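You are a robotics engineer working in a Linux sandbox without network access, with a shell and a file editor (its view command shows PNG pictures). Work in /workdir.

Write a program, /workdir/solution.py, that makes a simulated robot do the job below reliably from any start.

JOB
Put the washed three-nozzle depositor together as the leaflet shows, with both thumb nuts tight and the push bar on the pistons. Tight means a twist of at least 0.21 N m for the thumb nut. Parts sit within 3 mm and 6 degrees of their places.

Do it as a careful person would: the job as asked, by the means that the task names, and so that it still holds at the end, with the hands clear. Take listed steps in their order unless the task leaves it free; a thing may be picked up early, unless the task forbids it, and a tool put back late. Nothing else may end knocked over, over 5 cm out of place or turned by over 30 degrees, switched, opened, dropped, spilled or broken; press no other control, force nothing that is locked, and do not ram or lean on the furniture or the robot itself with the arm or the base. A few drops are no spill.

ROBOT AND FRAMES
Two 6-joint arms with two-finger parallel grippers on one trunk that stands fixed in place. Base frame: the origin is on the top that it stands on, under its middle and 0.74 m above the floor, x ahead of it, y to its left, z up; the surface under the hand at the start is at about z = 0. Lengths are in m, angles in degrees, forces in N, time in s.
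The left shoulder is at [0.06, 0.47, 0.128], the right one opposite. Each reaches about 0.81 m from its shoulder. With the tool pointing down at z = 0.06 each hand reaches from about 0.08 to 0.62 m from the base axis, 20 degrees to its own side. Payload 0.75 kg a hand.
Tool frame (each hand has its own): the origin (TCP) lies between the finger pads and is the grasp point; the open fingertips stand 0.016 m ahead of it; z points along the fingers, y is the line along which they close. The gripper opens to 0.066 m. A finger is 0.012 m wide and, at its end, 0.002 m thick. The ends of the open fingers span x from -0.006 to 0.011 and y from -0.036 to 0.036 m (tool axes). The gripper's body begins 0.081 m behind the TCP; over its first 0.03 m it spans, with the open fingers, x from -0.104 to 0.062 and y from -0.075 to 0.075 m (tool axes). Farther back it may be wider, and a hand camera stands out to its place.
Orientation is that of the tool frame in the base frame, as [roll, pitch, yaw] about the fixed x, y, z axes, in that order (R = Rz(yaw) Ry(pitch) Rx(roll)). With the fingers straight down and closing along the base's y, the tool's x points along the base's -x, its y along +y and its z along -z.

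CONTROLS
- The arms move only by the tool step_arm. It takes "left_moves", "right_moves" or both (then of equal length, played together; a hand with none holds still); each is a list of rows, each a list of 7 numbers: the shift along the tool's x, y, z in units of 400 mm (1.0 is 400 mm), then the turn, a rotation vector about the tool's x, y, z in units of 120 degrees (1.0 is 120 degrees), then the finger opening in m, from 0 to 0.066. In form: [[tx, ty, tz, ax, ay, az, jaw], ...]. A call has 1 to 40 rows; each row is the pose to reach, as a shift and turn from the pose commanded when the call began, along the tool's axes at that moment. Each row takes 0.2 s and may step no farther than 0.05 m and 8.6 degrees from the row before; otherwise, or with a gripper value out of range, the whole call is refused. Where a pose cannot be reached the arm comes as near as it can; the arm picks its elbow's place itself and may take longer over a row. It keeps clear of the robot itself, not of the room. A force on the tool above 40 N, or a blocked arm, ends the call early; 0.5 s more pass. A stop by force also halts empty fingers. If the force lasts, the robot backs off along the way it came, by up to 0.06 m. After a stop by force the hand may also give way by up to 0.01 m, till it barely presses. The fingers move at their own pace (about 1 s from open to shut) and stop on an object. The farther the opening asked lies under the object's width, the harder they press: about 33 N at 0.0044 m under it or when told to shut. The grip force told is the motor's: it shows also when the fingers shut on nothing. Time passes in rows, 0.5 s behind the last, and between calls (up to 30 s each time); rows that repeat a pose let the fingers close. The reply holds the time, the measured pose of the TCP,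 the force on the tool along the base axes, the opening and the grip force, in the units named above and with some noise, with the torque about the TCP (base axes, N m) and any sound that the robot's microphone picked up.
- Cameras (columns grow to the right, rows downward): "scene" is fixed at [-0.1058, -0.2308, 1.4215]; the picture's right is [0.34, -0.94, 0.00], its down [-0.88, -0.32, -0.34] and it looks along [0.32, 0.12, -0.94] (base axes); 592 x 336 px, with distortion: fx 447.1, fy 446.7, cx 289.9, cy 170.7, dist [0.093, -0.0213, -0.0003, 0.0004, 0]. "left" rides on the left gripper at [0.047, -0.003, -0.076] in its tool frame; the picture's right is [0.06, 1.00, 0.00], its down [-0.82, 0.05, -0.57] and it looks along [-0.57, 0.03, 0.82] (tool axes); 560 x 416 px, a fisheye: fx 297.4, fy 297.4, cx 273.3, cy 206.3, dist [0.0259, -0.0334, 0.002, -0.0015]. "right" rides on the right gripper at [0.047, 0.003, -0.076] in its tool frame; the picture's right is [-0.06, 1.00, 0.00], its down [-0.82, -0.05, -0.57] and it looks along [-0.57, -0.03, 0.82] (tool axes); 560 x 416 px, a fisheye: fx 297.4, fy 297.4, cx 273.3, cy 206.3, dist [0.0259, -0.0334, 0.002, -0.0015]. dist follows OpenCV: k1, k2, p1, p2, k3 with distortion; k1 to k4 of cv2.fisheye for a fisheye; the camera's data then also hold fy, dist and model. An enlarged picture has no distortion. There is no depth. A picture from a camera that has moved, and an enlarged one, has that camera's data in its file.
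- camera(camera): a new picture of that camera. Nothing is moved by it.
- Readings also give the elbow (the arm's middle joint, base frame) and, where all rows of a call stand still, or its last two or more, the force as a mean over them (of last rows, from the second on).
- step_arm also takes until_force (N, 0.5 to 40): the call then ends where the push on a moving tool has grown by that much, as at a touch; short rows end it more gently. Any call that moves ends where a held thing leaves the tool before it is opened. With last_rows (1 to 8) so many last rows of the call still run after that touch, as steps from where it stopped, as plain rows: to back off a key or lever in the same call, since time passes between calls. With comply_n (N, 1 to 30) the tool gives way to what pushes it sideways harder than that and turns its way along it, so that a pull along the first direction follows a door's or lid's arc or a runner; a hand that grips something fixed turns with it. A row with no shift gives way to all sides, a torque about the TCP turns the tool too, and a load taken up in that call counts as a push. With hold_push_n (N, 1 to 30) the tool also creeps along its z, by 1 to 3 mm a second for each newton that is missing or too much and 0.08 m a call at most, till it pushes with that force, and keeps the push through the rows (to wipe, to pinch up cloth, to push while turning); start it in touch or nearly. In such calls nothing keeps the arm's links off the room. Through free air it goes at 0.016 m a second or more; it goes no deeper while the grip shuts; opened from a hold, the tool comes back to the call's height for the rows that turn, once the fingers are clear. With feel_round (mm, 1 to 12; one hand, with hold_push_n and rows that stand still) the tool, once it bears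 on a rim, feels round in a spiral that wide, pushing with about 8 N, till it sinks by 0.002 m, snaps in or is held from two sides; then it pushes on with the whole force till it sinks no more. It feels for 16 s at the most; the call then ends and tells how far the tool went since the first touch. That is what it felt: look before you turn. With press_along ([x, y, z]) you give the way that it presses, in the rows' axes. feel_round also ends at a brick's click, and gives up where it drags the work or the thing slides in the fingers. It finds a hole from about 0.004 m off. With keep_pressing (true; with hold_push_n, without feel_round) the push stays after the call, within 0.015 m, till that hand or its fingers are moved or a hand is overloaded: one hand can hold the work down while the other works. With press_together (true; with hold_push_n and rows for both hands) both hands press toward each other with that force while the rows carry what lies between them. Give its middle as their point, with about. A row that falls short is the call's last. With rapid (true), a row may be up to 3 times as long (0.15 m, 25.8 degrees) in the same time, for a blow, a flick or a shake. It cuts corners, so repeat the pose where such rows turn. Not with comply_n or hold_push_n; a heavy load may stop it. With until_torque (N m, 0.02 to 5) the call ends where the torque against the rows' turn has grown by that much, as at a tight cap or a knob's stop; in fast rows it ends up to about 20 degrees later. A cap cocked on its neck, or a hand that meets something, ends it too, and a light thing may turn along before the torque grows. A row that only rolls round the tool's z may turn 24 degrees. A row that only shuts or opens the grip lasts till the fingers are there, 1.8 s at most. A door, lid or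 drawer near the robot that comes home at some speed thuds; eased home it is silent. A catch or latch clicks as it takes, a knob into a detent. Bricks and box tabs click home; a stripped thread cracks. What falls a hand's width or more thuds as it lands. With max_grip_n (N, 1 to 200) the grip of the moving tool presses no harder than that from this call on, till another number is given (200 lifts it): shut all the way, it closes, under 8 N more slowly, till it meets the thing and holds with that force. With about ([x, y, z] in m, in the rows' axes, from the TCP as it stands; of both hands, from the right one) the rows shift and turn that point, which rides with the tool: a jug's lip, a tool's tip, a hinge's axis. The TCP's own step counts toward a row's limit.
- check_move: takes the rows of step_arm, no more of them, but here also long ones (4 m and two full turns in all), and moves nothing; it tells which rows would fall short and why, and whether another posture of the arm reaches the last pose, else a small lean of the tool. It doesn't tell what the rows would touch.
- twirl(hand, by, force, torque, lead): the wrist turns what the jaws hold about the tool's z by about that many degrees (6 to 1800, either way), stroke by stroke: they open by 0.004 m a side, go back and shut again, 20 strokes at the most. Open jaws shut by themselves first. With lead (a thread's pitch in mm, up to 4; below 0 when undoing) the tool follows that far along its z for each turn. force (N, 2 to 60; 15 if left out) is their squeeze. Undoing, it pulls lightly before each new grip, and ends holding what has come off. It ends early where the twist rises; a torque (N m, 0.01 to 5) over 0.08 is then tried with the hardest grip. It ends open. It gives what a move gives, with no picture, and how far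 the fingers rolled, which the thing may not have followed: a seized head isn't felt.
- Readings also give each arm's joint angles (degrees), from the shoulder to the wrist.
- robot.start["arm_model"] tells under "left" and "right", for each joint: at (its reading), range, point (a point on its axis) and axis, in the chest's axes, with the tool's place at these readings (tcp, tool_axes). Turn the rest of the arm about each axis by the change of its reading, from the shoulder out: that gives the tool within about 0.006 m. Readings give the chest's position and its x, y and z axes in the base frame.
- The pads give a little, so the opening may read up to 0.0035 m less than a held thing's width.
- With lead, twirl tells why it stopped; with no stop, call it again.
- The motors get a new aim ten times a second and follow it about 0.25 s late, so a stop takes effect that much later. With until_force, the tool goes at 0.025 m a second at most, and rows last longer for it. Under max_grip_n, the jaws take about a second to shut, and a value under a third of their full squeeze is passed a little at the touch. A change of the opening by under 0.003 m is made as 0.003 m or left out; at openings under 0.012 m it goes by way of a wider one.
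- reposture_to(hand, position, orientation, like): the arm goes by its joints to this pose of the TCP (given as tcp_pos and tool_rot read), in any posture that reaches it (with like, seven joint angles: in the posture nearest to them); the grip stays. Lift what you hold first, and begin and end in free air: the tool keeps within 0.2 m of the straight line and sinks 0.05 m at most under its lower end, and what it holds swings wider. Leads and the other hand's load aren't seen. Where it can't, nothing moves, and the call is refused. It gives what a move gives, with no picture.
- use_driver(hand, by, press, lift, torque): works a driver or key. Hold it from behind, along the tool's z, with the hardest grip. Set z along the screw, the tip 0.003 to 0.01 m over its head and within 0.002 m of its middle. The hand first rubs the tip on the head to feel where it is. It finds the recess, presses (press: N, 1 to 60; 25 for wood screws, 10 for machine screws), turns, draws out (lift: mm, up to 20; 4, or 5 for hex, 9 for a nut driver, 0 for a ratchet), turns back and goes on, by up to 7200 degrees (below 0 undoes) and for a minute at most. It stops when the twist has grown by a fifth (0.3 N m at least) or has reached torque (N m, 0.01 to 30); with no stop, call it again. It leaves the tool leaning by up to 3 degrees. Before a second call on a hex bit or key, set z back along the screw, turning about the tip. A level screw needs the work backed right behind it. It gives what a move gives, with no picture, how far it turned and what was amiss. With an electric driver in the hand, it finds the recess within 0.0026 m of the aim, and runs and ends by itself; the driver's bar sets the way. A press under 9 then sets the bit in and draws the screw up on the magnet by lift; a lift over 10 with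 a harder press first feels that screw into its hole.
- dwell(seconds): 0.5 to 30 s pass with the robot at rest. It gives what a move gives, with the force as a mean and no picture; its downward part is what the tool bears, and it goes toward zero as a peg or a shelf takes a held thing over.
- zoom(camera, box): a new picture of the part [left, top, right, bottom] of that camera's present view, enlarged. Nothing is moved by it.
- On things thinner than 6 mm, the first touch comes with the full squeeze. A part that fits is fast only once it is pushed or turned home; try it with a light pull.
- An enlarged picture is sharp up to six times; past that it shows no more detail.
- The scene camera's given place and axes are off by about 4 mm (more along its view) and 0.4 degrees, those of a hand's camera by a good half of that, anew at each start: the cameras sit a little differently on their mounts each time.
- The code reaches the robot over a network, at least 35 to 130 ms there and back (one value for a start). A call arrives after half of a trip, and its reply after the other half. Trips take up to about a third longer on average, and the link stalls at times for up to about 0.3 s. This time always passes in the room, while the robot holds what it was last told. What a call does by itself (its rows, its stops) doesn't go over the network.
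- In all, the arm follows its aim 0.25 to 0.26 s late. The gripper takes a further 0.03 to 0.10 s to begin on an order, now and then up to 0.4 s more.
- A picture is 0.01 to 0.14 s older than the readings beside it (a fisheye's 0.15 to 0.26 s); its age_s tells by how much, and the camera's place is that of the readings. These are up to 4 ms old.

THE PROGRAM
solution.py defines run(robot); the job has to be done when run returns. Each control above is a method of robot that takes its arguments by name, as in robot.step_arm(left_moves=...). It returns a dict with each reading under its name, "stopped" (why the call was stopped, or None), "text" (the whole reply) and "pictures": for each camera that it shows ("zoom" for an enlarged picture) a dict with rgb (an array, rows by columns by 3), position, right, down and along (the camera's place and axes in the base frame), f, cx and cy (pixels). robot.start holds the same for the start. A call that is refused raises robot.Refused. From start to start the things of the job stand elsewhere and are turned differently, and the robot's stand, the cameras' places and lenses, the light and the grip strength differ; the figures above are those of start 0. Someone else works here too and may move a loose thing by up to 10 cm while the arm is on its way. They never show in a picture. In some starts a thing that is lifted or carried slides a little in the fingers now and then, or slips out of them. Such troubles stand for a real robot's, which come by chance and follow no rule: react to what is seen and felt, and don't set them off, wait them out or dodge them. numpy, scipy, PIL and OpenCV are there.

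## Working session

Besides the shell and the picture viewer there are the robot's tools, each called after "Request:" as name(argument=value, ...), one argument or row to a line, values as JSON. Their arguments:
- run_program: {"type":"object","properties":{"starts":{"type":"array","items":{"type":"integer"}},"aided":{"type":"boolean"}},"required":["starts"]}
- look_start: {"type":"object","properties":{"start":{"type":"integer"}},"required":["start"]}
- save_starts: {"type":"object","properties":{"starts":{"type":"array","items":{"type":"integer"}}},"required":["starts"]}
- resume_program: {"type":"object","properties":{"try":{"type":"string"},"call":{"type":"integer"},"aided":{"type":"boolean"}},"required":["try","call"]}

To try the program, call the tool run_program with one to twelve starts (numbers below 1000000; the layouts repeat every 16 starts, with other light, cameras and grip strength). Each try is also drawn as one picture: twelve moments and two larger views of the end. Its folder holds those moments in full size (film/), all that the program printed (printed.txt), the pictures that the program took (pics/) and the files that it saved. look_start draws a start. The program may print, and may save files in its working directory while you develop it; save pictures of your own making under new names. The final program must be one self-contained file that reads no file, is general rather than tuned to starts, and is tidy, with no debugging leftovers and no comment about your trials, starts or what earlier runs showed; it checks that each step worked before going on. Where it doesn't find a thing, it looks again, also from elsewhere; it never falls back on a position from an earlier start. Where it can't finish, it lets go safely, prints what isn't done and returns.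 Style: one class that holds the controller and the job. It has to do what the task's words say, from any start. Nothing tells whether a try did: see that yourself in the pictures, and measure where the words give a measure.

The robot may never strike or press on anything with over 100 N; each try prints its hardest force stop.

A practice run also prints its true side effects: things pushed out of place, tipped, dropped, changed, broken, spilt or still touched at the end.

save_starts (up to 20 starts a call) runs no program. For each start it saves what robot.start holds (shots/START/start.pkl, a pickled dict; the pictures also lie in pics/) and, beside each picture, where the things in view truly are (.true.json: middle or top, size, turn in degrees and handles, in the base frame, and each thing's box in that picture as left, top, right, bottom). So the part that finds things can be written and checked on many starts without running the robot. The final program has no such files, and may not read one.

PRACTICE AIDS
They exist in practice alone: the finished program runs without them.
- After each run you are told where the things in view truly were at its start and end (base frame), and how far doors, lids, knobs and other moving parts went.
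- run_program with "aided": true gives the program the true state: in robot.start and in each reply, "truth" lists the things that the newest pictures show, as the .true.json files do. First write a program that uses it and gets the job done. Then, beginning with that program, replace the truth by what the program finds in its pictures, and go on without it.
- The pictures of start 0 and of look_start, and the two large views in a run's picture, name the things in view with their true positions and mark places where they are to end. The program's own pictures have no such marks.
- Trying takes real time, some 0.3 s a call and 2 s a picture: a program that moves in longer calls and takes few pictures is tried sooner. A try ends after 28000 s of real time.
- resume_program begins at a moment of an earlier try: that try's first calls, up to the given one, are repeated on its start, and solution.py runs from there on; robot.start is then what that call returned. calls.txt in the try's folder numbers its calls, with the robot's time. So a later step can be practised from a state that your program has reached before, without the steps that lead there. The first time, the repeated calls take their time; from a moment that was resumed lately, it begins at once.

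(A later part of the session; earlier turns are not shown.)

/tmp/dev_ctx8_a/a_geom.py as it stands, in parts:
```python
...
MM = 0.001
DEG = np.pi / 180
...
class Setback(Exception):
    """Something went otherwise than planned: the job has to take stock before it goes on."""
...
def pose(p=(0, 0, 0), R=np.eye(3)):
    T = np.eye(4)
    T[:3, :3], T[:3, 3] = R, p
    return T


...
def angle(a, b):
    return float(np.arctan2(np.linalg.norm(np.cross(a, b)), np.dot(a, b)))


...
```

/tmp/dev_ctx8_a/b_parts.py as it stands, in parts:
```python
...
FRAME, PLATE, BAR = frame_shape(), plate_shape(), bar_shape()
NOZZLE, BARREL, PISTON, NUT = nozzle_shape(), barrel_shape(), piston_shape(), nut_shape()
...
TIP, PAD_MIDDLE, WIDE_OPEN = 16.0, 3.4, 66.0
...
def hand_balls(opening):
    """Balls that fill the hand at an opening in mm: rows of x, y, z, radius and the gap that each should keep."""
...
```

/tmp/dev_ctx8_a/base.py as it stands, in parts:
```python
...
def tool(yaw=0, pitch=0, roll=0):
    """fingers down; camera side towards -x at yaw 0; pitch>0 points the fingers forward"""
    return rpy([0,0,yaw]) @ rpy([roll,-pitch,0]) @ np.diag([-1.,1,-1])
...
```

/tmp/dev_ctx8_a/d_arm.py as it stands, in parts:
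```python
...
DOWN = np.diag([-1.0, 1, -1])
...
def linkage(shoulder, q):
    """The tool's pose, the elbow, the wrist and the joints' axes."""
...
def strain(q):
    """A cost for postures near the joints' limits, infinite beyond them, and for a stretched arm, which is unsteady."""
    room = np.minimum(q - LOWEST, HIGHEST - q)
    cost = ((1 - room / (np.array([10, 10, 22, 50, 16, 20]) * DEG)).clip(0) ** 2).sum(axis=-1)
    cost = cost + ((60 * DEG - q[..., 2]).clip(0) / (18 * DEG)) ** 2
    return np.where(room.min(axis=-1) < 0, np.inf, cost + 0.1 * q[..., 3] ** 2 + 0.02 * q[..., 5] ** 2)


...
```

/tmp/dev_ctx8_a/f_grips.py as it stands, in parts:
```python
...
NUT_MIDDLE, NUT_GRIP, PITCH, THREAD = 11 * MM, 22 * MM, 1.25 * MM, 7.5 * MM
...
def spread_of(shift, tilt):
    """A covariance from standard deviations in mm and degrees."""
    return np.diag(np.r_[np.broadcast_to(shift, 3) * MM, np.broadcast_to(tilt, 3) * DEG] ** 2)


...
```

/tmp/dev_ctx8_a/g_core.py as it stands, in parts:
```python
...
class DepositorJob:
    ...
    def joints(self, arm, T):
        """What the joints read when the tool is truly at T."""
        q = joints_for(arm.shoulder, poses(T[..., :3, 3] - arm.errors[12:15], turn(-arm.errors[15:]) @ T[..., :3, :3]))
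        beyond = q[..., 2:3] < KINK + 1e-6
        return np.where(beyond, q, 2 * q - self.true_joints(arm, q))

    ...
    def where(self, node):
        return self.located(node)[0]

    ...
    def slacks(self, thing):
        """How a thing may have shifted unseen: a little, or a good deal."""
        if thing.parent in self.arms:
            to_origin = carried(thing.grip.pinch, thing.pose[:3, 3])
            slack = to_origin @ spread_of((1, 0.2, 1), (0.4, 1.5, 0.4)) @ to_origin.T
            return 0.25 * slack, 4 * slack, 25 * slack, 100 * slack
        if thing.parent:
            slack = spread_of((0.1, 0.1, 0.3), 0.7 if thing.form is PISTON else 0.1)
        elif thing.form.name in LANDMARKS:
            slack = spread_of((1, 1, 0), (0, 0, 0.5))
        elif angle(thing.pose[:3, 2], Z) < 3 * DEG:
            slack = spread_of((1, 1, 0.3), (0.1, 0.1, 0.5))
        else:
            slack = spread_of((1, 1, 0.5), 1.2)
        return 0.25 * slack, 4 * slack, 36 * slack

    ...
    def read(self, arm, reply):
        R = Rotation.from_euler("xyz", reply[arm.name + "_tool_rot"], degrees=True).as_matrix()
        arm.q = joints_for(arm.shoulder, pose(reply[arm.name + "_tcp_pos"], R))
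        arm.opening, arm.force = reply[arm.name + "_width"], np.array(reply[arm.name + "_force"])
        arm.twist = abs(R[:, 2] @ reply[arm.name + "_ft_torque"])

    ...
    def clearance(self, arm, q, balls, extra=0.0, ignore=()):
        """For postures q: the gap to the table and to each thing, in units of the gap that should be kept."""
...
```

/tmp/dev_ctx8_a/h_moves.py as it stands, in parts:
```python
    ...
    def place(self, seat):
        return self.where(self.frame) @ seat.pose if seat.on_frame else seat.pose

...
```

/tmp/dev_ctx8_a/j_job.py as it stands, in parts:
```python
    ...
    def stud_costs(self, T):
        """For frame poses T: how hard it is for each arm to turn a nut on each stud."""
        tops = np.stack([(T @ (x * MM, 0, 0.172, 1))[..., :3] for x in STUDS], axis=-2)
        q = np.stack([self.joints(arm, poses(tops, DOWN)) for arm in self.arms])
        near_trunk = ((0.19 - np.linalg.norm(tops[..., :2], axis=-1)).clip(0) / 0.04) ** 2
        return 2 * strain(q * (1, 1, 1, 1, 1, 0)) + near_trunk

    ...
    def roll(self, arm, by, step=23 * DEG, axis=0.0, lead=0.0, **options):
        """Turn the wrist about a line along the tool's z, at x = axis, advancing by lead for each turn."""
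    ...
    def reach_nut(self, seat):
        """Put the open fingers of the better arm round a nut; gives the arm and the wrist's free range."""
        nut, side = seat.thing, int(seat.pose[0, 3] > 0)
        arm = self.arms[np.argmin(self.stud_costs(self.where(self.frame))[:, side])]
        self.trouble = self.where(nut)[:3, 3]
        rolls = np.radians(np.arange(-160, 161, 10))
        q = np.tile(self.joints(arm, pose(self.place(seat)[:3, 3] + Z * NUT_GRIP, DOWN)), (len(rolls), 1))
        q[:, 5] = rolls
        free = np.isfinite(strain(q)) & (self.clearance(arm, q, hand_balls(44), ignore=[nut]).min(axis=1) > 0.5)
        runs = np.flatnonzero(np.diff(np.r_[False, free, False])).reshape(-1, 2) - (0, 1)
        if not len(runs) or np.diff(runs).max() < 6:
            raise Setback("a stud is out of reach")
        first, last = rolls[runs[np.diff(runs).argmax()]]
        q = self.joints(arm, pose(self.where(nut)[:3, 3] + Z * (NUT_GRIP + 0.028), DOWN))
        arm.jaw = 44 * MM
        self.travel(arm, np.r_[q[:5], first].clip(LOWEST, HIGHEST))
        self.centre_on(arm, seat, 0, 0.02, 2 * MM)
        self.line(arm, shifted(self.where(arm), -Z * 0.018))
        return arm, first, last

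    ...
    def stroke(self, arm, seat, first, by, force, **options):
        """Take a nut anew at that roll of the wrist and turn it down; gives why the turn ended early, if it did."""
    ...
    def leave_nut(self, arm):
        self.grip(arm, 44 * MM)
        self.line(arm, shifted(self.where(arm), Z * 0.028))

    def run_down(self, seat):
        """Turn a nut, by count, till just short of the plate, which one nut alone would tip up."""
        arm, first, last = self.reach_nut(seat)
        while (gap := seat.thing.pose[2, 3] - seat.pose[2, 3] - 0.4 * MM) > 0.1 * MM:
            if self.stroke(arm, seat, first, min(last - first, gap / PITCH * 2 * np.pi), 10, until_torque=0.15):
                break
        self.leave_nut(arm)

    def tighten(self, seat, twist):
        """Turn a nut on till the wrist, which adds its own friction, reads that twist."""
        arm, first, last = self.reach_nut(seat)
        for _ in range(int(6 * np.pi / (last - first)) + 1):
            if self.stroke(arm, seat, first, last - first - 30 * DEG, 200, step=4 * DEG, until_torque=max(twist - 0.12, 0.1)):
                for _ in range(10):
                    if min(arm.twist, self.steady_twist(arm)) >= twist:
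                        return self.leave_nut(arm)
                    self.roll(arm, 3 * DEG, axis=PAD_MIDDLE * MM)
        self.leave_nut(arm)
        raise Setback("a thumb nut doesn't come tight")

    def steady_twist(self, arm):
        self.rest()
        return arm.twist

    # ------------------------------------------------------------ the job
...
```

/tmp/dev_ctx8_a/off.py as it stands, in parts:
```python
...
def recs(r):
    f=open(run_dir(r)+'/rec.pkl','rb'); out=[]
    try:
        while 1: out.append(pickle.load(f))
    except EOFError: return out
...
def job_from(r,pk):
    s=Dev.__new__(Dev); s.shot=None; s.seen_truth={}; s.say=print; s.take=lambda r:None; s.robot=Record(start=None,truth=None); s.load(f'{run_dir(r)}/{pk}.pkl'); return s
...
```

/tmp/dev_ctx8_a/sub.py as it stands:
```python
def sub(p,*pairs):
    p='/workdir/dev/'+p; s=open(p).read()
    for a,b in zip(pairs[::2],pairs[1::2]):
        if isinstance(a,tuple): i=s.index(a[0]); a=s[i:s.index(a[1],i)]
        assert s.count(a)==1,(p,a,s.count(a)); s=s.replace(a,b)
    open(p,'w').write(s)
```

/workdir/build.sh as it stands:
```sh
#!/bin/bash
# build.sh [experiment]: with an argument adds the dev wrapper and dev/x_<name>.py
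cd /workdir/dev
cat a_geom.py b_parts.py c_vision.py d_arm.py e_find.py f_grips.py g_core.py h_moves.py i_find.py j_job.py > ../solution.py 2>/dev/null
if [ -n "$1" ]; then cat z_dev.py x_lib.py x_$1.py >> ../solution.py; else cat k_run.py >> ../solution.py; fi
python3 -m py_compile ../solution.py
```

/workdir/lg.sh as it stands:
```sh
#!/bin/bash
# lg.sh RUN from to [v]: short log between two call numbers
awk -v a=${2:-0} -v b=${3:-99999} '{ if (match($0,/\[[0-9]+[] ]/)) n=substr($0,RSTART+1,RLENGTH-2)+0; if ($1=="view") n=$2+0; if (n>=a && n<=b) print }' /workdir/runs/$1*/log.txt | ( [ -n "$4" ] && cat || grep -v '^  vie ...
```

View /workdir/runs/031_start41/film.png

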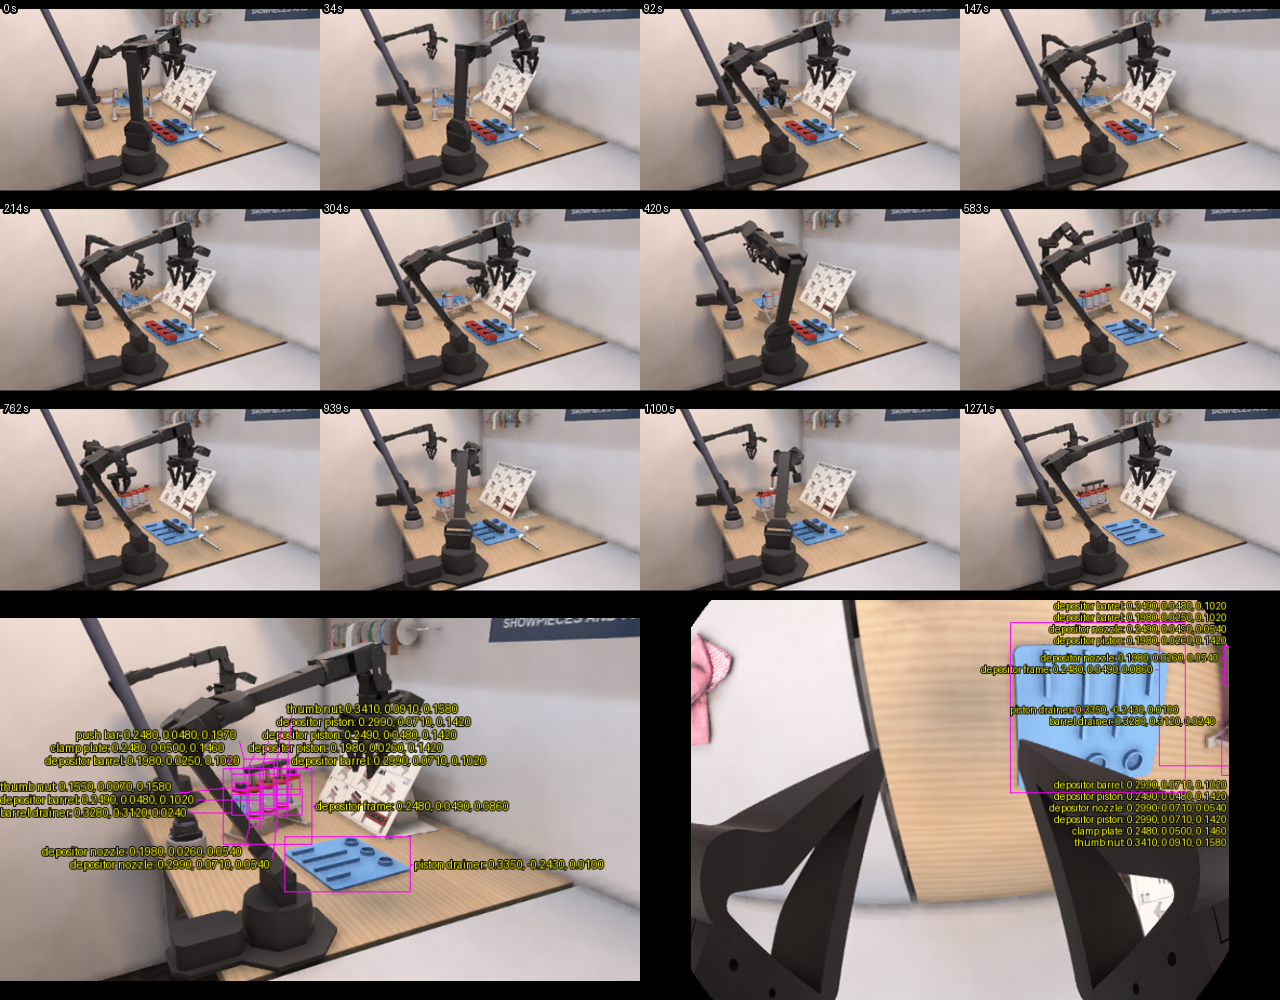

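```bash
cd /workdir; W=200 ./lg.sh 031_start36 500 672
```

```text
ctx8: study has merit tiers, per-arm fit groups; run 031 = first whole job with vision survey
 found leaflet [629 23 133] tilt 0 sup 0.67 fill 0.79 | off 5 tilt 0
 found barrel [515 302 19] tilt 90 sup 0.48 fill 0.77 | off 7 tilt 90
[508 t654] stroke left 320 of 320 gap 2.0 twist 0.01 w 27.0 [0.37, 0.072, 0.162] tilt 0 yaw 172.0
[519 t668] stroke left 320 of 320 gap 1.0 twist 0.06 w 27.0 [0.369, 0.076, 0.161] tilt 0 yaw -143.0
[527 t680] stroke left 158 of 159 gap 0.4 twist 0.03 w 27.4 [0.369, 0.079, 0.159] tilt 0 yaw -97.0
[529 t682] saved step8.pkl
 [542] step_arm: stopped in row 36 (left hand): the torque grew by the amount asked
[542 t708] stroke left 135 of 290 gap 0.0 twist 0.09 w 28.5 [0.369, 0.082, 0.159] tilt 0 yaw 109.0
tw -25 0.09 0.08; tw -23 0.19 0.13; tw -20 0.24 0.18; [549 t716] saved step9.pkl
[549 t716] SETBACK Setback('a stud is out of reach')
[549 t716] saved sb549.pkl
[550 t718] SURVEY [181.98 13.88 150.31]
[561 t737] surveyed; missing []
[577 t758] stroke left 29 of 30 gap 0.3 twist 0.10 w 28.5 [0.176, 0.016, 0.159] tilt 0 yaw 45.0
[588 t769] stroke left 29 of 30 gap 0.2 twist 0.09 w 26.6 [0.176, 0.016, 0.159] tilt 0 yaw 16.0
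[598 t780] stroke left 30 of 30 gap 0.1 twist 0.16 w 28.1 [0.176, 0.016, 0.159] tilt 0 yaw -8.0
[607 t790] stroke left 29 of 30 gap 0.0 twist 0.26 w 26.6 [0.176, 0.016, 0.159] tilt 0 yaw -37.0
 [616] step_arm: stopped in row 6 (left hand): the torque grew by the amount asked
[616 t801] stroke left 19 of 30 gap 0.0 twist 0.16 w 28.1 [0.176, 0.016, 0.159] tilt 0 yaw -52.0
tw -12 0.16 0.12; tw -10 0.38 0.32; tw -8 0.41 0.35; [623 t808] saved step10.pkl
 [635] step_arm: stopped in row 3 (left hand): the torque grew by the amount asked
[635 t823] stroke left 1 of 290 gap 0.0 twist 0.24 w 28.5 [0.369, 0.082, 0.158] tilt 0 yaw -30.0
tw -159 0.24 0.20; tw -158 0.38 0.33; tw -155 0.35 0.32; tw -152 0.29 0.25; tw -148 0.24 0.18; tw -145 0.18 0.15; tw -142 0.15 0.11; tw -139 0.06 0.07; tw -136 0.06 0.00; tw -133 0.24 0.21; view 659 l
 [664] step_arm: stopped in row 3 (left hand): the torque grew by the amount asked
[664 t850] stroke left 1 of 290 gap 0.0 twist 0.24 w 28.5 [0.369, 0.082, 0.158] tilt 0 yaw -30.0
tw -159 0.24 0.22; tw -158 0.37 0.35; [669 t856] saved step11.pkl
[669 t856] PICK piston right tilt 45 z 104 cost 0.58 from [ 373.29 -372.84 7.96] 0 to [331.27 65.39 76.15] 
```

```bash
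cd /workdir; grep -n "SNUG\|PAD_MIDDLE =\|NUT_GRIP" dev/[b-g]*.py; for s in 031_start41 031_start45 031_start40 031_start36 027_start0 027_start15; do echo "== $s"; W=400 ./lg.sh $s | grep -E "stroke|^tw" | sed -E 's/.*stroke (.)[a-z]* ([0-9-]+) of ([0-9]+) gap ([0-9.]+) twist ([0-9.]+) w [0-9.]+ \[0?([0-9.-]+), 0?([0-9.-]+), 0?([0-9.]+)\].*/\1\2(\6,\7)/; s/tw -?[0-9]+ [0-9.]+ 0//g; s/(\[|view).*//' | tr '\n' ' '; echo; done
```

```text
dev/f_grips.py:34:NUT_MIDDLE, NUT_GRIP, PITCH, THREAD = 11 * MM, 22 * MM, 1.25 * MM, 7.5 * MM
dev/f_grips.py:35:SNUG, TIGHT = 0.14, 0.35
== 031_start41
l319(.35,.075) l320(.35,.078) l319(.35,.079) l320(.35,.082) l319(.35,.082) l319(.349,.085) l159(.349,.086) l319(.167,-0.006) l319(.165,-0.004) l319(.161,-0.002) l319(.161,-0.002) l319(.161,-0.002) l318(.159,.0) l159(.158,.0) l140(.158,.0) .04; .08; .09; .13; .20;   .23; .26; .29; .32; .32; .35;  l1(.155,.007) .14; .55;  
== 031_start45
l319(.226,.014) l319(.225,.015) l320(.225,.015) l320(.225,.015) l319(.225,.014) l320(.225,.014) l157(.223,.015) l319(.407,.099) l320(.407,.099) l319(.407,.099) l320(.407,.099) l320(.406,.103) l320(.406,.103) l158(.406,.106) l142(.406,.106) .08; .12; .19;  l141(.22,.023) .15; .19; .16; .15; .13; .02; .21; .27; .31; .32;  l2(.22,.023) .11; .31; .31; .40;  l1(.406,.106) .19; .42;  
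== 031_start40
l319(.373,.093) l320(.373,.093) l320(.373,.095) l319(.373,.095) l320(.373,.096) l320(.373,.096) l159(.373,.097) r319(.189,.009) r319(.189,.009) r319(.189,.009) r320(.189,.008) r319(.189,.006) r320(.189,.005) r159(.189,.005) r130(.189,.003) .09; .14; .13; .18;  l133(.368,.096) .24; .26; .31; .33; .39;  r2(.19,-0.003) .34; .34; .36;  
== 031_start36
l319(.178,.006) l320(.177,.007) l320(.177,.007) l320(.177,.007) l319(.174,.01) l320(.173,.011) l158(.173,.011) l319(.37,.062) l320(.37,.067) l319(.37,.069) l319(.37,.072) l320(.37,.072) l320(.369,.076) l158(.369,.079) l135(.369,.082) .08; .13; .18;  l29(.176,.016) l29(.176,.016) l30(.176,.016) l29(.176,.016) l19(.176,.016) .12; .32; .35;  l1(.369,.082) .20; .33; .32; .25; .18; .15; .11; .07; .00; .21;  l1(.369,.082) .22; .35;  
== 027_start0
l319(.369,.083) l319(.369,.083) l320(.369,.084) l319(.369,.084) l319(.369,.086) l320(.369,.088) l159(.368,.09) r320(.187,-0.005) r319(.187,-0.005) r319(.187,-0.007) r319(.188,-0.008) r319(.188,-0.008) r319(.188,-0.009) r158(.188,-0.009) r124(.188,-0.009) .10; .14;  l133(.365,.088) .26; .32; .31; .36;  r14(.19,-0.013) .12; .29; .31; .47;  
== 027_start15
l319(.162,.112) l320(.162,.112) l319(.162,.112) l319(.162,.112) l319(.162,.112) l319(.162,.113) l160(.162,.113) r320(.249,-0.072) r319(.249,-0.072) r320(.249,-0.072) r319(.249,-0.072) r319(.247,-0.074) r319(.246,-0.076) r159(.244,-0.078) r155(.244,-0.079) .06; .19;   .18; .24; .35; .31; .31; .34; .38;  r2(.238,-0.083) .31; .35; .64;  
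```

```bash
cd /workdir; cat dev/d_arm.py dev/f_grips.py; grep -n "MAST\|BASES" -A2 dev/b_parts.py
```

```text
# ---------------------------------------------------------------- the arms
# Joints: waist, shoulder, elbow, forearm roll, wrist pitch, wrist roll. These functions take arrays of any shape.

UPPER_ARM, FOREARM, WRIST_TO_TOOL, KINK = 0.3059, 0.30, 0.20, 11.31 * DEG
LOWEST = np.array([-150, -95, 23, -168, 12, -170]) * DEG
HIGHEST = np.array([150, 66, 150, 168, 121, 170]) * DEG
TOOL_AXES = np.array([[0.0, 0, 1], [0, 1, 0], [-1, 0, 0]])
DOWN = np.diag([-1.0, 1, -1])
NO_MOVE = np.array([0.04, 0.08, 0.08, 0.1, 0.1, 0.15]) * DEG


def about(axis, angles):
    angles = np.asarray(angles, float)[..., None, None]
    cross = np.cross(np.eye(3), axis)
    return np.eye(3) + np.sin(angles) * cross + (1 - np.cos(angles)) * (cross @ cross)


def poses(p, R):
    T = np.zeros(np.broadcast_shapes(np.shape(p)[:-1], R.shape[:-2]) + (4, 4))
    T[..., :3, :3], T[..., :3, 3], T[..., 3, 3] = R, p, 1
    return T


def linkage(shoulder, q):
    """The tool's pose, the elbow, the wrist and the joints' axes."""
    waist = about(Z, q[..., 0])
    elbow = shoulder + (waist @ about(Y, q[..., 1] + KINK))[..., 2] * UPPER_ARM
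    forearm = waist @ about(Y, q[..., 1] + q[..., 2] - np.pi / 2) @ about(X, q[..., 3])
    wrist = elbow + forearm[..., 0] * FOREARM
    R = forearm @ about(Y, q[..., 4]) @ about(X, q[..., 5]) @ TOOL_AXES
    axes = np.stack([waist[..., 2], waist[..., 1], waist[..., 1], forearm[..., 0], forearm[..., 1], R[..., 2]], axis=-2)
    return Record(tool=poses(wrist + R[..., 2] * WRIST_TO_TOOL, R), elbow=elbow, wrist=wrist, axes=axes)


def joints_for(shoulder, T):
    """The joints that put the tool at T; beyond its reach the arm comes out straight, which is past its limits."""
    x, y, z = np.moveaxis(T[..., :3, 3] - T[..., :3, 2] * WRIST_TO_TOOL - shoulder, -1, 0)
    bend = np.arccos(np.clip((x * x + y * y + z * z - UPPER_ARM ** 2 - FOREARM ** 2) / (2 * UPPER_ARM * FOREARM), -1, 1))
    waist, elbow = np.arctan2(y, x), bend + KINK
    lean = np.arctan2(np.hypot(x, y), z) - np.arctan2(FOREARM * np.sin(bend), UPPER_ARM + FOREARM * np.cos(bend)) - KINK
    M = about(Y, np.pi / 2 - lean - elbow) @ about(Z, -waist) @ T[..., :3, :3] @ TOOL_AXES.T
    return np.stack([waist, lean, elbow, np.arctan2(M[..., 1, 0], -M[..., 2, 0]), np.arccos(M[..., 0, 0].clip(-1, 1)),
                     np.arctan2(M[..., 0, 1], M[..., 0, 2])], axis=-1)


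def gravity_torques(shoulder, arm):
    """What the arm's weight puts on each joint, in N m."""
    hand = arm.tool[..., :3, 3] - 0.1 * arm.tool[..., :3, 2] - 0.02 * arm.tool[..., :3, 0]
    upper, fore = 0.7 * arm.elbow + 0.3 * shoulder, 0.4 * arm.elbow + 0.6 * arm.wrist
    at_wrist = 0.9 * (hand - arm.wrist)
    at_elbow = 0.9 * (hand - arm.elbow) + 0.75 * (fore - arm.elbow)
    at_shoulder = 0.9 * (hand - shoulder) + 0.75 * (fore - shoulder) + 0.8 * (upper - shoulder)
    moments = np.stack([at_shoulder, at_shoulder, at_elbow, at_wrist, at_wrist, at_wrist], axis=-2)
    return (np.cross(moments, -9.8 * Z) * arm.axes).sum(axis=-1)


def friction_lag(shoulder, q):
    """How far each joint stays behind its command."""
    load = abs(gravity_torques(shoulder, linkage(shoulder, q))[1])
    return np.array([0.1, 0.42 + 0.08 * load, 0.42, 0.18, 0.24, 0.16]) * DEG


def strain(q):
    """A cost for postures near the joints' limits, infinite beyond them, and for a stretched arm, which is unsteady."""
    room = np.minimum(q - LOWEST, HIGHEST - q)
    cost = ((1 - room / (np.array([10, 10, 22, 50, 16, 20]) * DEG)).clip(0) ** 2).sum(axis=-1)
    cost = cost + ((60 * DEG - q[..., 2]).clip(0) / (18 * DEG)) ** 2
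    return np.where(room.min(axis=-1) < 0, np.inf, cost + 0.1 * q[..., 3] ** 2 + 0.02 * q[..., 5] ** 2)


def body_balls(shoulder, q, balls):
    """The balls of a hand, given in its tool's axes, and of its forearm, placed in the world."""
    arm = linkage(shoulder, q)
    centres = balls[:, :3] @ np.swapaxes(arm.tool[..., :3, :3], -1, -2) + arm.tool[..., None, :3, 3]
    along = np.linspace(0.15, 1, 6)[:, None]
    forearm = arm.wrist[..., None, :] * (1 - along) + arm.elbow[..., None, :] * along
    return np.concatenate([centres, forearm], axis=-2), np.vstack([balls[:, 3:], np.tile([0.035, 0.015], (6, 1))])


def gaps(points, T, form, within):
    """Distances from points to a shape, good where they are less than within (one number, or one for each point)."""
    local = T[:3, :3].T @ points.reshape(-1, 3).T - (T[:3, 3] @ T[:3, :3])[:, None]
    distance = np.broadcast_to(within, points.shape[:-1]).flatten()
    near = np.flatnonzero(outside_of(local, form.corners) < distance)
    local = local[:, near]
    for part in form.solids if len(near) else ():
        close = outside_of(local, part.corners) < distance[near]
        to_part = (part.planes[:, :3] @ local[:, close] + part.planes[:, 3:]).max(axis=0, initial=-1)
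        distance[near[close]] = np.minimum(distance[near[close]], to_part)
    return distance.reshape(points.shape[:-1])


def outside_of(columns, corners):
    """How far points, given as columns, lie outside the box round the corners."""
    low, high = corners.min(axis=0)[:, None], corners.max(axis=0)[:, None]
    return (np.abs(columns - (low + high) / 2) - (high - low) / 2).max(axis=0)


def rows_needed(shoulder, a, b, shift, rotation):
    """Into how many steps the way between two postures must be cut to keep each under a shift and a rotation."""
    tools = linkage(shoulder, np.linspace(a, b, 5)).tool
    steps = np.array([step_between(A, B) for A, B in zip(tools, tools[1:])])
    return 1 + int(4 * max(np.linalg.norm(steps[:, :3], axis=1).max() / shift, np.linalg.norm(steps[:, 3:], axis=1).max() / rotation))


def rows_between(shoulder, a, b):
    return list(np.linspace(a, b, 1 + rows_needed(shoulder, a, b, 0.048, 8.4 * DEG))[1:])


def eased(a, b, shoulder):
    """Postures from a to b that slow down toward the end, where the arm would else cut the corner."""
    count = rows_needed(shoulder, a, b, 0.04, 7.6 * DEG)
    steps = np.r_[0.5, np.ones(count - 1), 0.4, 0.1]
    return [a + (b - a) * share for share in np.cumsum(steps) / steps.sum()]


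# ---------------------------------------------------------------- ways to hold the parts

def grips_for(width, opening, top, pinches, tilts, offset=PAD_MIDDLE):
    """Grips across a part's y. A pinch is (x, z) on the part, how deep it lies in the fingers, and a cost."""
    grips = []
    for (x, z, depth, cost), tilt in itertools.product(pinches, np.radians(tilts)):
        R = turn(Y * tilt) @ DOWN
        tool = pose((np.array([x, 0, z]) - R @ (offset, 0, TIP - depth)) * MM, R)
        back = depth + max((top - z) * np.cos(tilt), -z * np.cos(tilt)) + 0.5 * width * abs(np.sin(tilt)) + 10
        grips.append(Record(tilt=tilt, tool=tool, pinch=np.array([offset, 0, TIP - depth]) * MM, back=back * MM,
                            width=width * MM, opening=opening * MM, cost=cost + 0.8 * tilt ** 2 - 0.1 * tilt))
    return grips


def balls_of(form):
    """Balls that stand for a carried part: its solids' middles and rims."""
    points = form.edges[:, :3]
    points = points[np.unique((points / 0.012).round(), axis=0, return_index=True)[1]]
    return np.column_stack([points, np.full(len(points), 2 * MM), np.full(len(points), 2 * MM)])


GRIPS = {
    "frame": grips_for(57, 66, 62, [(x, 56, 8, abs(x) / 100) for x in (-28, -14, 0, 14, 28)], (-30, -15, 0, 15, 30)),
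    "nozzle": grips_for(30, 46, 44, [(0, 36, 4, 0), (0, 38, 3, 0.3)], range(-150, 151, 15)),
    "barrel": grips_for(40, 58, 80, [(0, 64, 8, 0), (0, 48, 7, 0.2)], range(-90, 91, 15)),
    "clamp plate": grips_for(52, 66, 8, [(0, 4, 7, 0)], range(-40, 41, 10)),
    "thumb nut": grips_for(30, 46, 17, [(0, 11, 4, 0)], range(-150, 151, 15), offset=0),
    "piston": grips_for(14, 34, 132, [(0, 104, 8, 0), (0, 96, 4, 0.2), (0, 60, 4, 0.4), (0, 36, 4, 0.6)], range(-135, 136, 15)),
    "push bar": grips_for(28, 48, 14, [(0, 8, 6, 0)], range(-40, 41, 10)),
}
RESTING_TILTS = {NOZZLE: (72,), BARREL: (0, 90), PLATE: (0,), NUT: (0, 90), PISTON: (0, 95.5), BAR: (0,)}
NUT_MIDDLE, NUT_GRIP, PITCH, THREAD = 11 * MM, 22 * MM, 1.25 * MM, 7.5 * MM
SNUG, TIGHT = 0.14, 0.35


def spins_of(form):
    """The turns about its own z that leave a shape as it was."""
    return poses(np.zeros(3), about(Z, np.radians(np.arange(0, 360, 15 if form.round else 180))))


def rests_of(form, tilts):
    """The poses in which a part is set down on the table at these tilts, with its middle over the origin."""
    rests = []
    for tilt in tilts:
        for heading in range(0, 360 if tilt else 1 if form.round else 180, 45):
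            R = turn(Z * heading * DEG) @ turn(Y * tilt * DEG)
            rests.append(pose((*-R[:2, 2] * form.height / 2, -(form.corners @ R[2]).min()), R))
    return np.array(rests)


def spread_of(shift, tilt):
    """A covariance from standard deviations in mm and degrees."""
    return np.diag(np.r_[np.broadcast_to(shift, 3) * MM, np.broadcast_to(tilt, 3) * DEG] ** 2)


def axial_pose(foot, axis):
    """The pose of a round part, with its x in the upright plane through its axis."""
    side = unit(np.cross(Z, axis)) if angle(axis, Z) % np.pi > 1e-3 else Y
    side = unit(side - axis * (side @ axis))
    return pose(foot, np.column_stack([np.cross(side, axis), side, axis]))


def squeezed(form, T, grip):
    """A part's pose in the tool's axes once the fingers have shut on it and drawn it to their middle."""
    pinched = apply(inverse(T), grip.pinch) * (not form.round, 0, 1)
    axis = T[:3, 2] if form.round else T[:3, 1]
    R = swing(axis, unit(axis * (1, 0, 1)) if form.round else Y * np.sign(axis[1])) @ T[:3, :3]
    return pose(apply(T, pinched) * (1, 0, 1) - R @ pinched, R)
102:MAST = shape("mast", [np.zeros((0, 17))], [solid(cone(57, 0, 57, 70)), solid(box((-35, 35), (-35, 35), (0,)) + box((-330, 20), (-35, 35), (800,)))])
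103:BASES = shape("bases", [np.zeros((0, 17))], [solid(cone(r, 0, r, z, (60, y))) for y in (-470, 470) for r, z in ((112, 22), (70, 160))])
104-WORK_LOW, WORK_HIGH = np.array([-0.05, -0.55]), np.array([0.72, 0.63])
105-
```

```bash
cd /workdir; cat > /tmp/t3.py <<'EOF'
exec(open('/workdir/dev/off.py').read())
for pk in ('step6','sb549','step10'):
  s=job_from('031_start36',pk)
  for seat in [x for x in s.seats if x.form is NUT]:
    nut, side = seat.thing, int(seat.pose[0, 3] > 0)
    c=s.stud_costs(s.where(s.frame))[:, side]; arm=s.arms[np.argmin(c)]
    rolls = np.radians(np.arange(-160, 161, 20))
    q = np.tile(s.joints(arm, pose(s.place(seat)[:3, 3] + Z * NUT_GRIP, DOWN)), (len(rolls), 1)); q[:,5]=rolls
    cl=s.clearance(arm, q, hand_balls(44), ignore=[nut])
    names=['table','mast','bases','walls']+[t.form.name for t in s.things if t is not nut]
    print(pk,c,np.round(s.place(seat)[:3,3]*1e3),np.round(q[0]/DEG)); print('  ',cl.min(1),set(names[k] for k in cl.argmin(1)))
  print([(t.form.name,np.round(t.pose[:3,3]*1e3,1),round(angle(t.pose[:3,2],Z)/DEG,1)) for t in s.things if t.form in (PLATE,NUT)])
EOF
python3 /tmp/t3.py; grep -n "def hand_balls" -A16 dev/*.py | cut -d- -f3- | head -30
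```

```text
step6 [0.04 0.04] [182.   4. 150.] [ -75.   25.   65.    0.   92. -160.]
   [2.5 2.5 2.5 2.5 2.5 2.5 2.5 2.5 2.5 2.5 2.5 2.5 2.5 2.5 2.5 2.5 2.5] {'mast'}
step6 [0.92  inf] [379.  59. 150.] [ -52.   36.   48.    0.   99. -160.]
   [2.5 2.5 2.5 2.5 2.5 2.5 2.5 2.5 2.5 2.5 2.5 2.5 2.5 2.5 2.5 2.5 2.5] {'mast'}
[('clamp plate', array([ -1. ,   0.4, 142.3]), 0.2), ('thumb nut', array([-102.3,    0. ,  157.5]), 0.0), ('thumb nut', array([102.3,   0. , 157.5]), 0.0)]
sb549 [0.04 0.04] [182.  14. 150.] [ -75.   23.   69.    0.   90. -160.]
   [0.48 0.46 0.38 0.38 0.38 0.38 0.48 0.5  0.52 0.51 0.4  0.38 0.4  0.4  0.36 0.36 0.5 ] {'clamp plate'}
sb549 [0.03  inf] [376.  79. 150.] [ -51.   30.   58.    0.   95. -160.]
   [0.79 0.79 0.8  0.82 0.84 0.85 0.83 0.81 0.8  0.8  0.8  0.82 0.84 0.87 0.86 0.83 0.81] {'clamp plate'}
[('clamp plate', array([ -0.4,  -1. , 144.7]), 0.2), ('thumb nut', array([-102.3,    0. ,  150.4]), 0.0), ('thumb nut', array([102.3,   0. , 150. ]), 0.0)]
step10 [0.05 0.07] [181.  16. 150.] [ -75.   23.   69.    0.   91. -160.]
   [2.5 2.5 2.5 2.5 2.5 2.5 2.5 2.5 2.5 2.5 2.5 2.5 2.5 2.5 2.5 2.5 2.5] {'mast'}
step10 [0.04  inf] [375.  81. 150.] [ -51.   30.   57.    0.   95. -160.]
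   [2.29 2.29 2.29 2.3  2.31 2.32 2.31 2.3  2.3  2.29 2.29 2.3  2.3  2.32 2.32 2.3  2.29] {'clamp plate'}
[('clamp plate', array([ -0.6,  -0.9, 142.7]), 0.2), ('thumb nut', array([-102.3,    0. ,  150. ]), 0.0), ('thumb nut', array([102.3,   0. , 150. ]), 0.0)]
dev/b_parts.py:128:def hand_balls(opening):
    """Balls that fill the hand at an opening in mm: rows of x, y, z, radius and the gap that each should keep."""
    balls = [(x, y, -93, 14) for x in (-8, 8) for y in (-63, -42, -21, 0, 21, 42, 63)]
    balls += [(x, y, z, 22) for x, z in ((-45, -115), (-80, -117), (-104, -123)) for y in (-6, 6)]
    balls += [(44, 0, -92, 18)] + [(0, 0, z, 35) for z in (-140, -170, -200)]
    for side, depth in itertools.product((-1, 1), (1.1, 4, 8, 13, 20, 28, 38, 49, 62, 74, 88)):
        low_x, high_x, low_y, high_y = (np.interp(depth, (0, 49, 62, 74, 88), bound) for bound in (
            (-1.3, -19, -24, -24, -20), (8.3, 18, 29, 29, 20), (0, 5, 6, 6, 8), (2.2, 25, 26, 26, 34)))
        radius = min((high_y - low_y) / 2, 6)
        balls += [(x, side * (opening / 2 + y), TIP - depth, radius)
                  for x in np.linspace(low_x + radius, high_x - radius, 3) for y in {low_y + radius, high_y - radius}]
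    balls = np.unique(np.round(balls, 3), axis=0)
    return np.column_stack([balls, np.interp(TIP - balls[:, 2], (0, 30, 100, 200), (1.5, 2.5, 5, 12))]) * MM
```

```bash
cd /workdir; cat > /tmp/e.py <<'EOF'
exec(open('/workdir/dev/sub.py').read())
sub('g_core.py','slack = spread_of((0.1, 0.1, 0.3), 0.7 if thing.form is PISTON else 0.1)','slack = spread_of((0.1, 0.1, 0.3), 0.7) if thing.form is PISTON else spread_of(0.1, 0.1)')
sub('j_job.py','''        free = np.isfinite(strain(q)) & (self.clearance(arm, q, hand_balls(44), ignore=[nut]).min(axis=1) > 0.5)
''','''        below = [thing for thing in self.things if self.frame in (thing, thing.parent)]
        free = np.isfinite(strain(q)) & (self.clearance(arm, q, hand_balls(44), ignore=below).min(axis=1) > 0.5)
''',
('''        while (gap := seat.thing.pose''','''        self.leave_nut(arm)

    def tighten'''),'''        near_enough = 0.1 * MM
        while (gap := seat.thing.pose[2, 3] - seat.pose[2, 3] - 0.4 * MM) > near_enough:
            if self.stroke(arm, seat, first, min(last - first, gap / PITCH * 2 * np.pi), 10, until_torque=0.15):
                near_enough += 0.7 * MM
''',
('''    def tighten(self''','''    def steady_twist'''),'''    def tighten(self, seat, twist):
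        """Turn a nut on till the wrist, which adds its own friction, reads that twist, or most of it before the fingers slip."""
        arm, first, last = self.reach_nut(seat)
        for _ in range(int(6 * np.pi / (last - first)) + 1):
            if self.stroke(arm, seat, first, last - first - 30 * DEG, 200, step=4 * DEG, until_torque=max(twist - 0.12, 0.1)):
                peak = 0
                for _ in range(15):
                    held = min(arm.twist, self.steady_twist(arm))
                    peak = max(peak, held)
                    if held >= twist or peak >= max(0.85 * twist, held + 0.08):
                        return self.leave_nut(arm)
                    self.roll(arm, 2 * DEG, axis=PAD_MIDDLE * MM)
        self.leave_nut(arm)
        raise Setback("a thumb nut doesn't come tight")

''')
EOF
python3 /tmp/e.py; ./build.sh all; python3 - <<'EOF'
import pickle,numpy as np,glob
exec(open('/workdir/dev/off.py').read())
for r in ('031_start41','031_start45','031_start40','031_start36'):
    R=recs(r); s=job_from(r,'step1'); out=[]
    for d in R:
        if d['o'].get('until_torque')==0.15:
            a=getattr(s,d['arm']); out.append(linkage(a.shoulder,d['q']).tool[:3,2]@d['M'])
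    print(r,np.round(out,2),np.mean(out).round(3))
EOF
grep -h "grip_force" runs/031_start*/calls.txt | head -2; head -c 600 runs/031_start41/calls.txt
```

```text
031_start41 [-0.05 -0.03 -0.06 -0.05 -0.04 -0.05 -0.06 -0.07 -0.02 -0.06 -0.01 -0.04 -0.07 -0.07 -0.05 -0.03 -0.06 -0.02 -0.03 -0.06 -0.06 -0.01 -0.04 -0.04 -0.08 -0.04] -0.046
031_start45 [-0.03 -0.06 -0.05 -0.05 -0.04 -0.05 -0.06 -0.06 -0.08 -0.03 -0.06 -0.03 -0.02 -0.03 -0.03 -0.05 -0.04 -0.   -0.02 -0.07 -0.05 -0.03 -0.04 -0.06 -0.07 -0.02] -0.043
031_start40 [-0.06 -0.05 -0.06 -0.06 -0.08 -0.03 -0.06 -0.04 -0.02 -0.07 -0.04 -0.05 -0.06  0.01 -0.04 -0.03  0.   -0.03 -0.01 -0.01 -0.07 -0.08 -0.03 -0.03 -0.06 -0.07] -0.043
031_start36 [-0.02 -0.03 -0.02 -0.01 -0.04  0.01 -0.06 -0.04 -0.06 -0.04 -0.05 -0.04 -0.04 -0.05 -0.04 -0.03 -0.01 -0.03 -0.02  0.02 -0.04  0.   -0.01 -0.05 -0.06 -0.03] -0.03
1 2.2 s step_arm
2 4.0 s step_arm
3 5.0 s dwell
4 5.1 s zoom
5 7.1 s step_arm
6 8.2 s dwell
7 8.2 s zoom
8 10.2 s step_arm
9 11.3 s dwell
10 11.4 s zoom
11 13.0 s step_arm
12 14.1 s dwell
13 14.1 s zoom
14 15.9 s step_arm
15 17.0 s dwell
16 17.1 s zoom
17 19.7 s step_arm
18 20.8 s dwell
19 20.8 s zoom
20 22.6 s step_arm
21 23.7 s dwell
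22 23.8 s zoom
23 27.8 s step_arm
24 30.6 s step_arm
25 31.6 s dwell
26 31.7 s zoom
27 33.7 s step_arm
28 34.8 s dwell
29 34.9 s zoom
30 36.5 s step_arm
31 37.5 s dwell
32 37.6 s zoom
33 39.4 s step_arm
34 40.5 s dwell
35 40.6 s zoom
36 43.2 s step_arm
37 44.2 s
```

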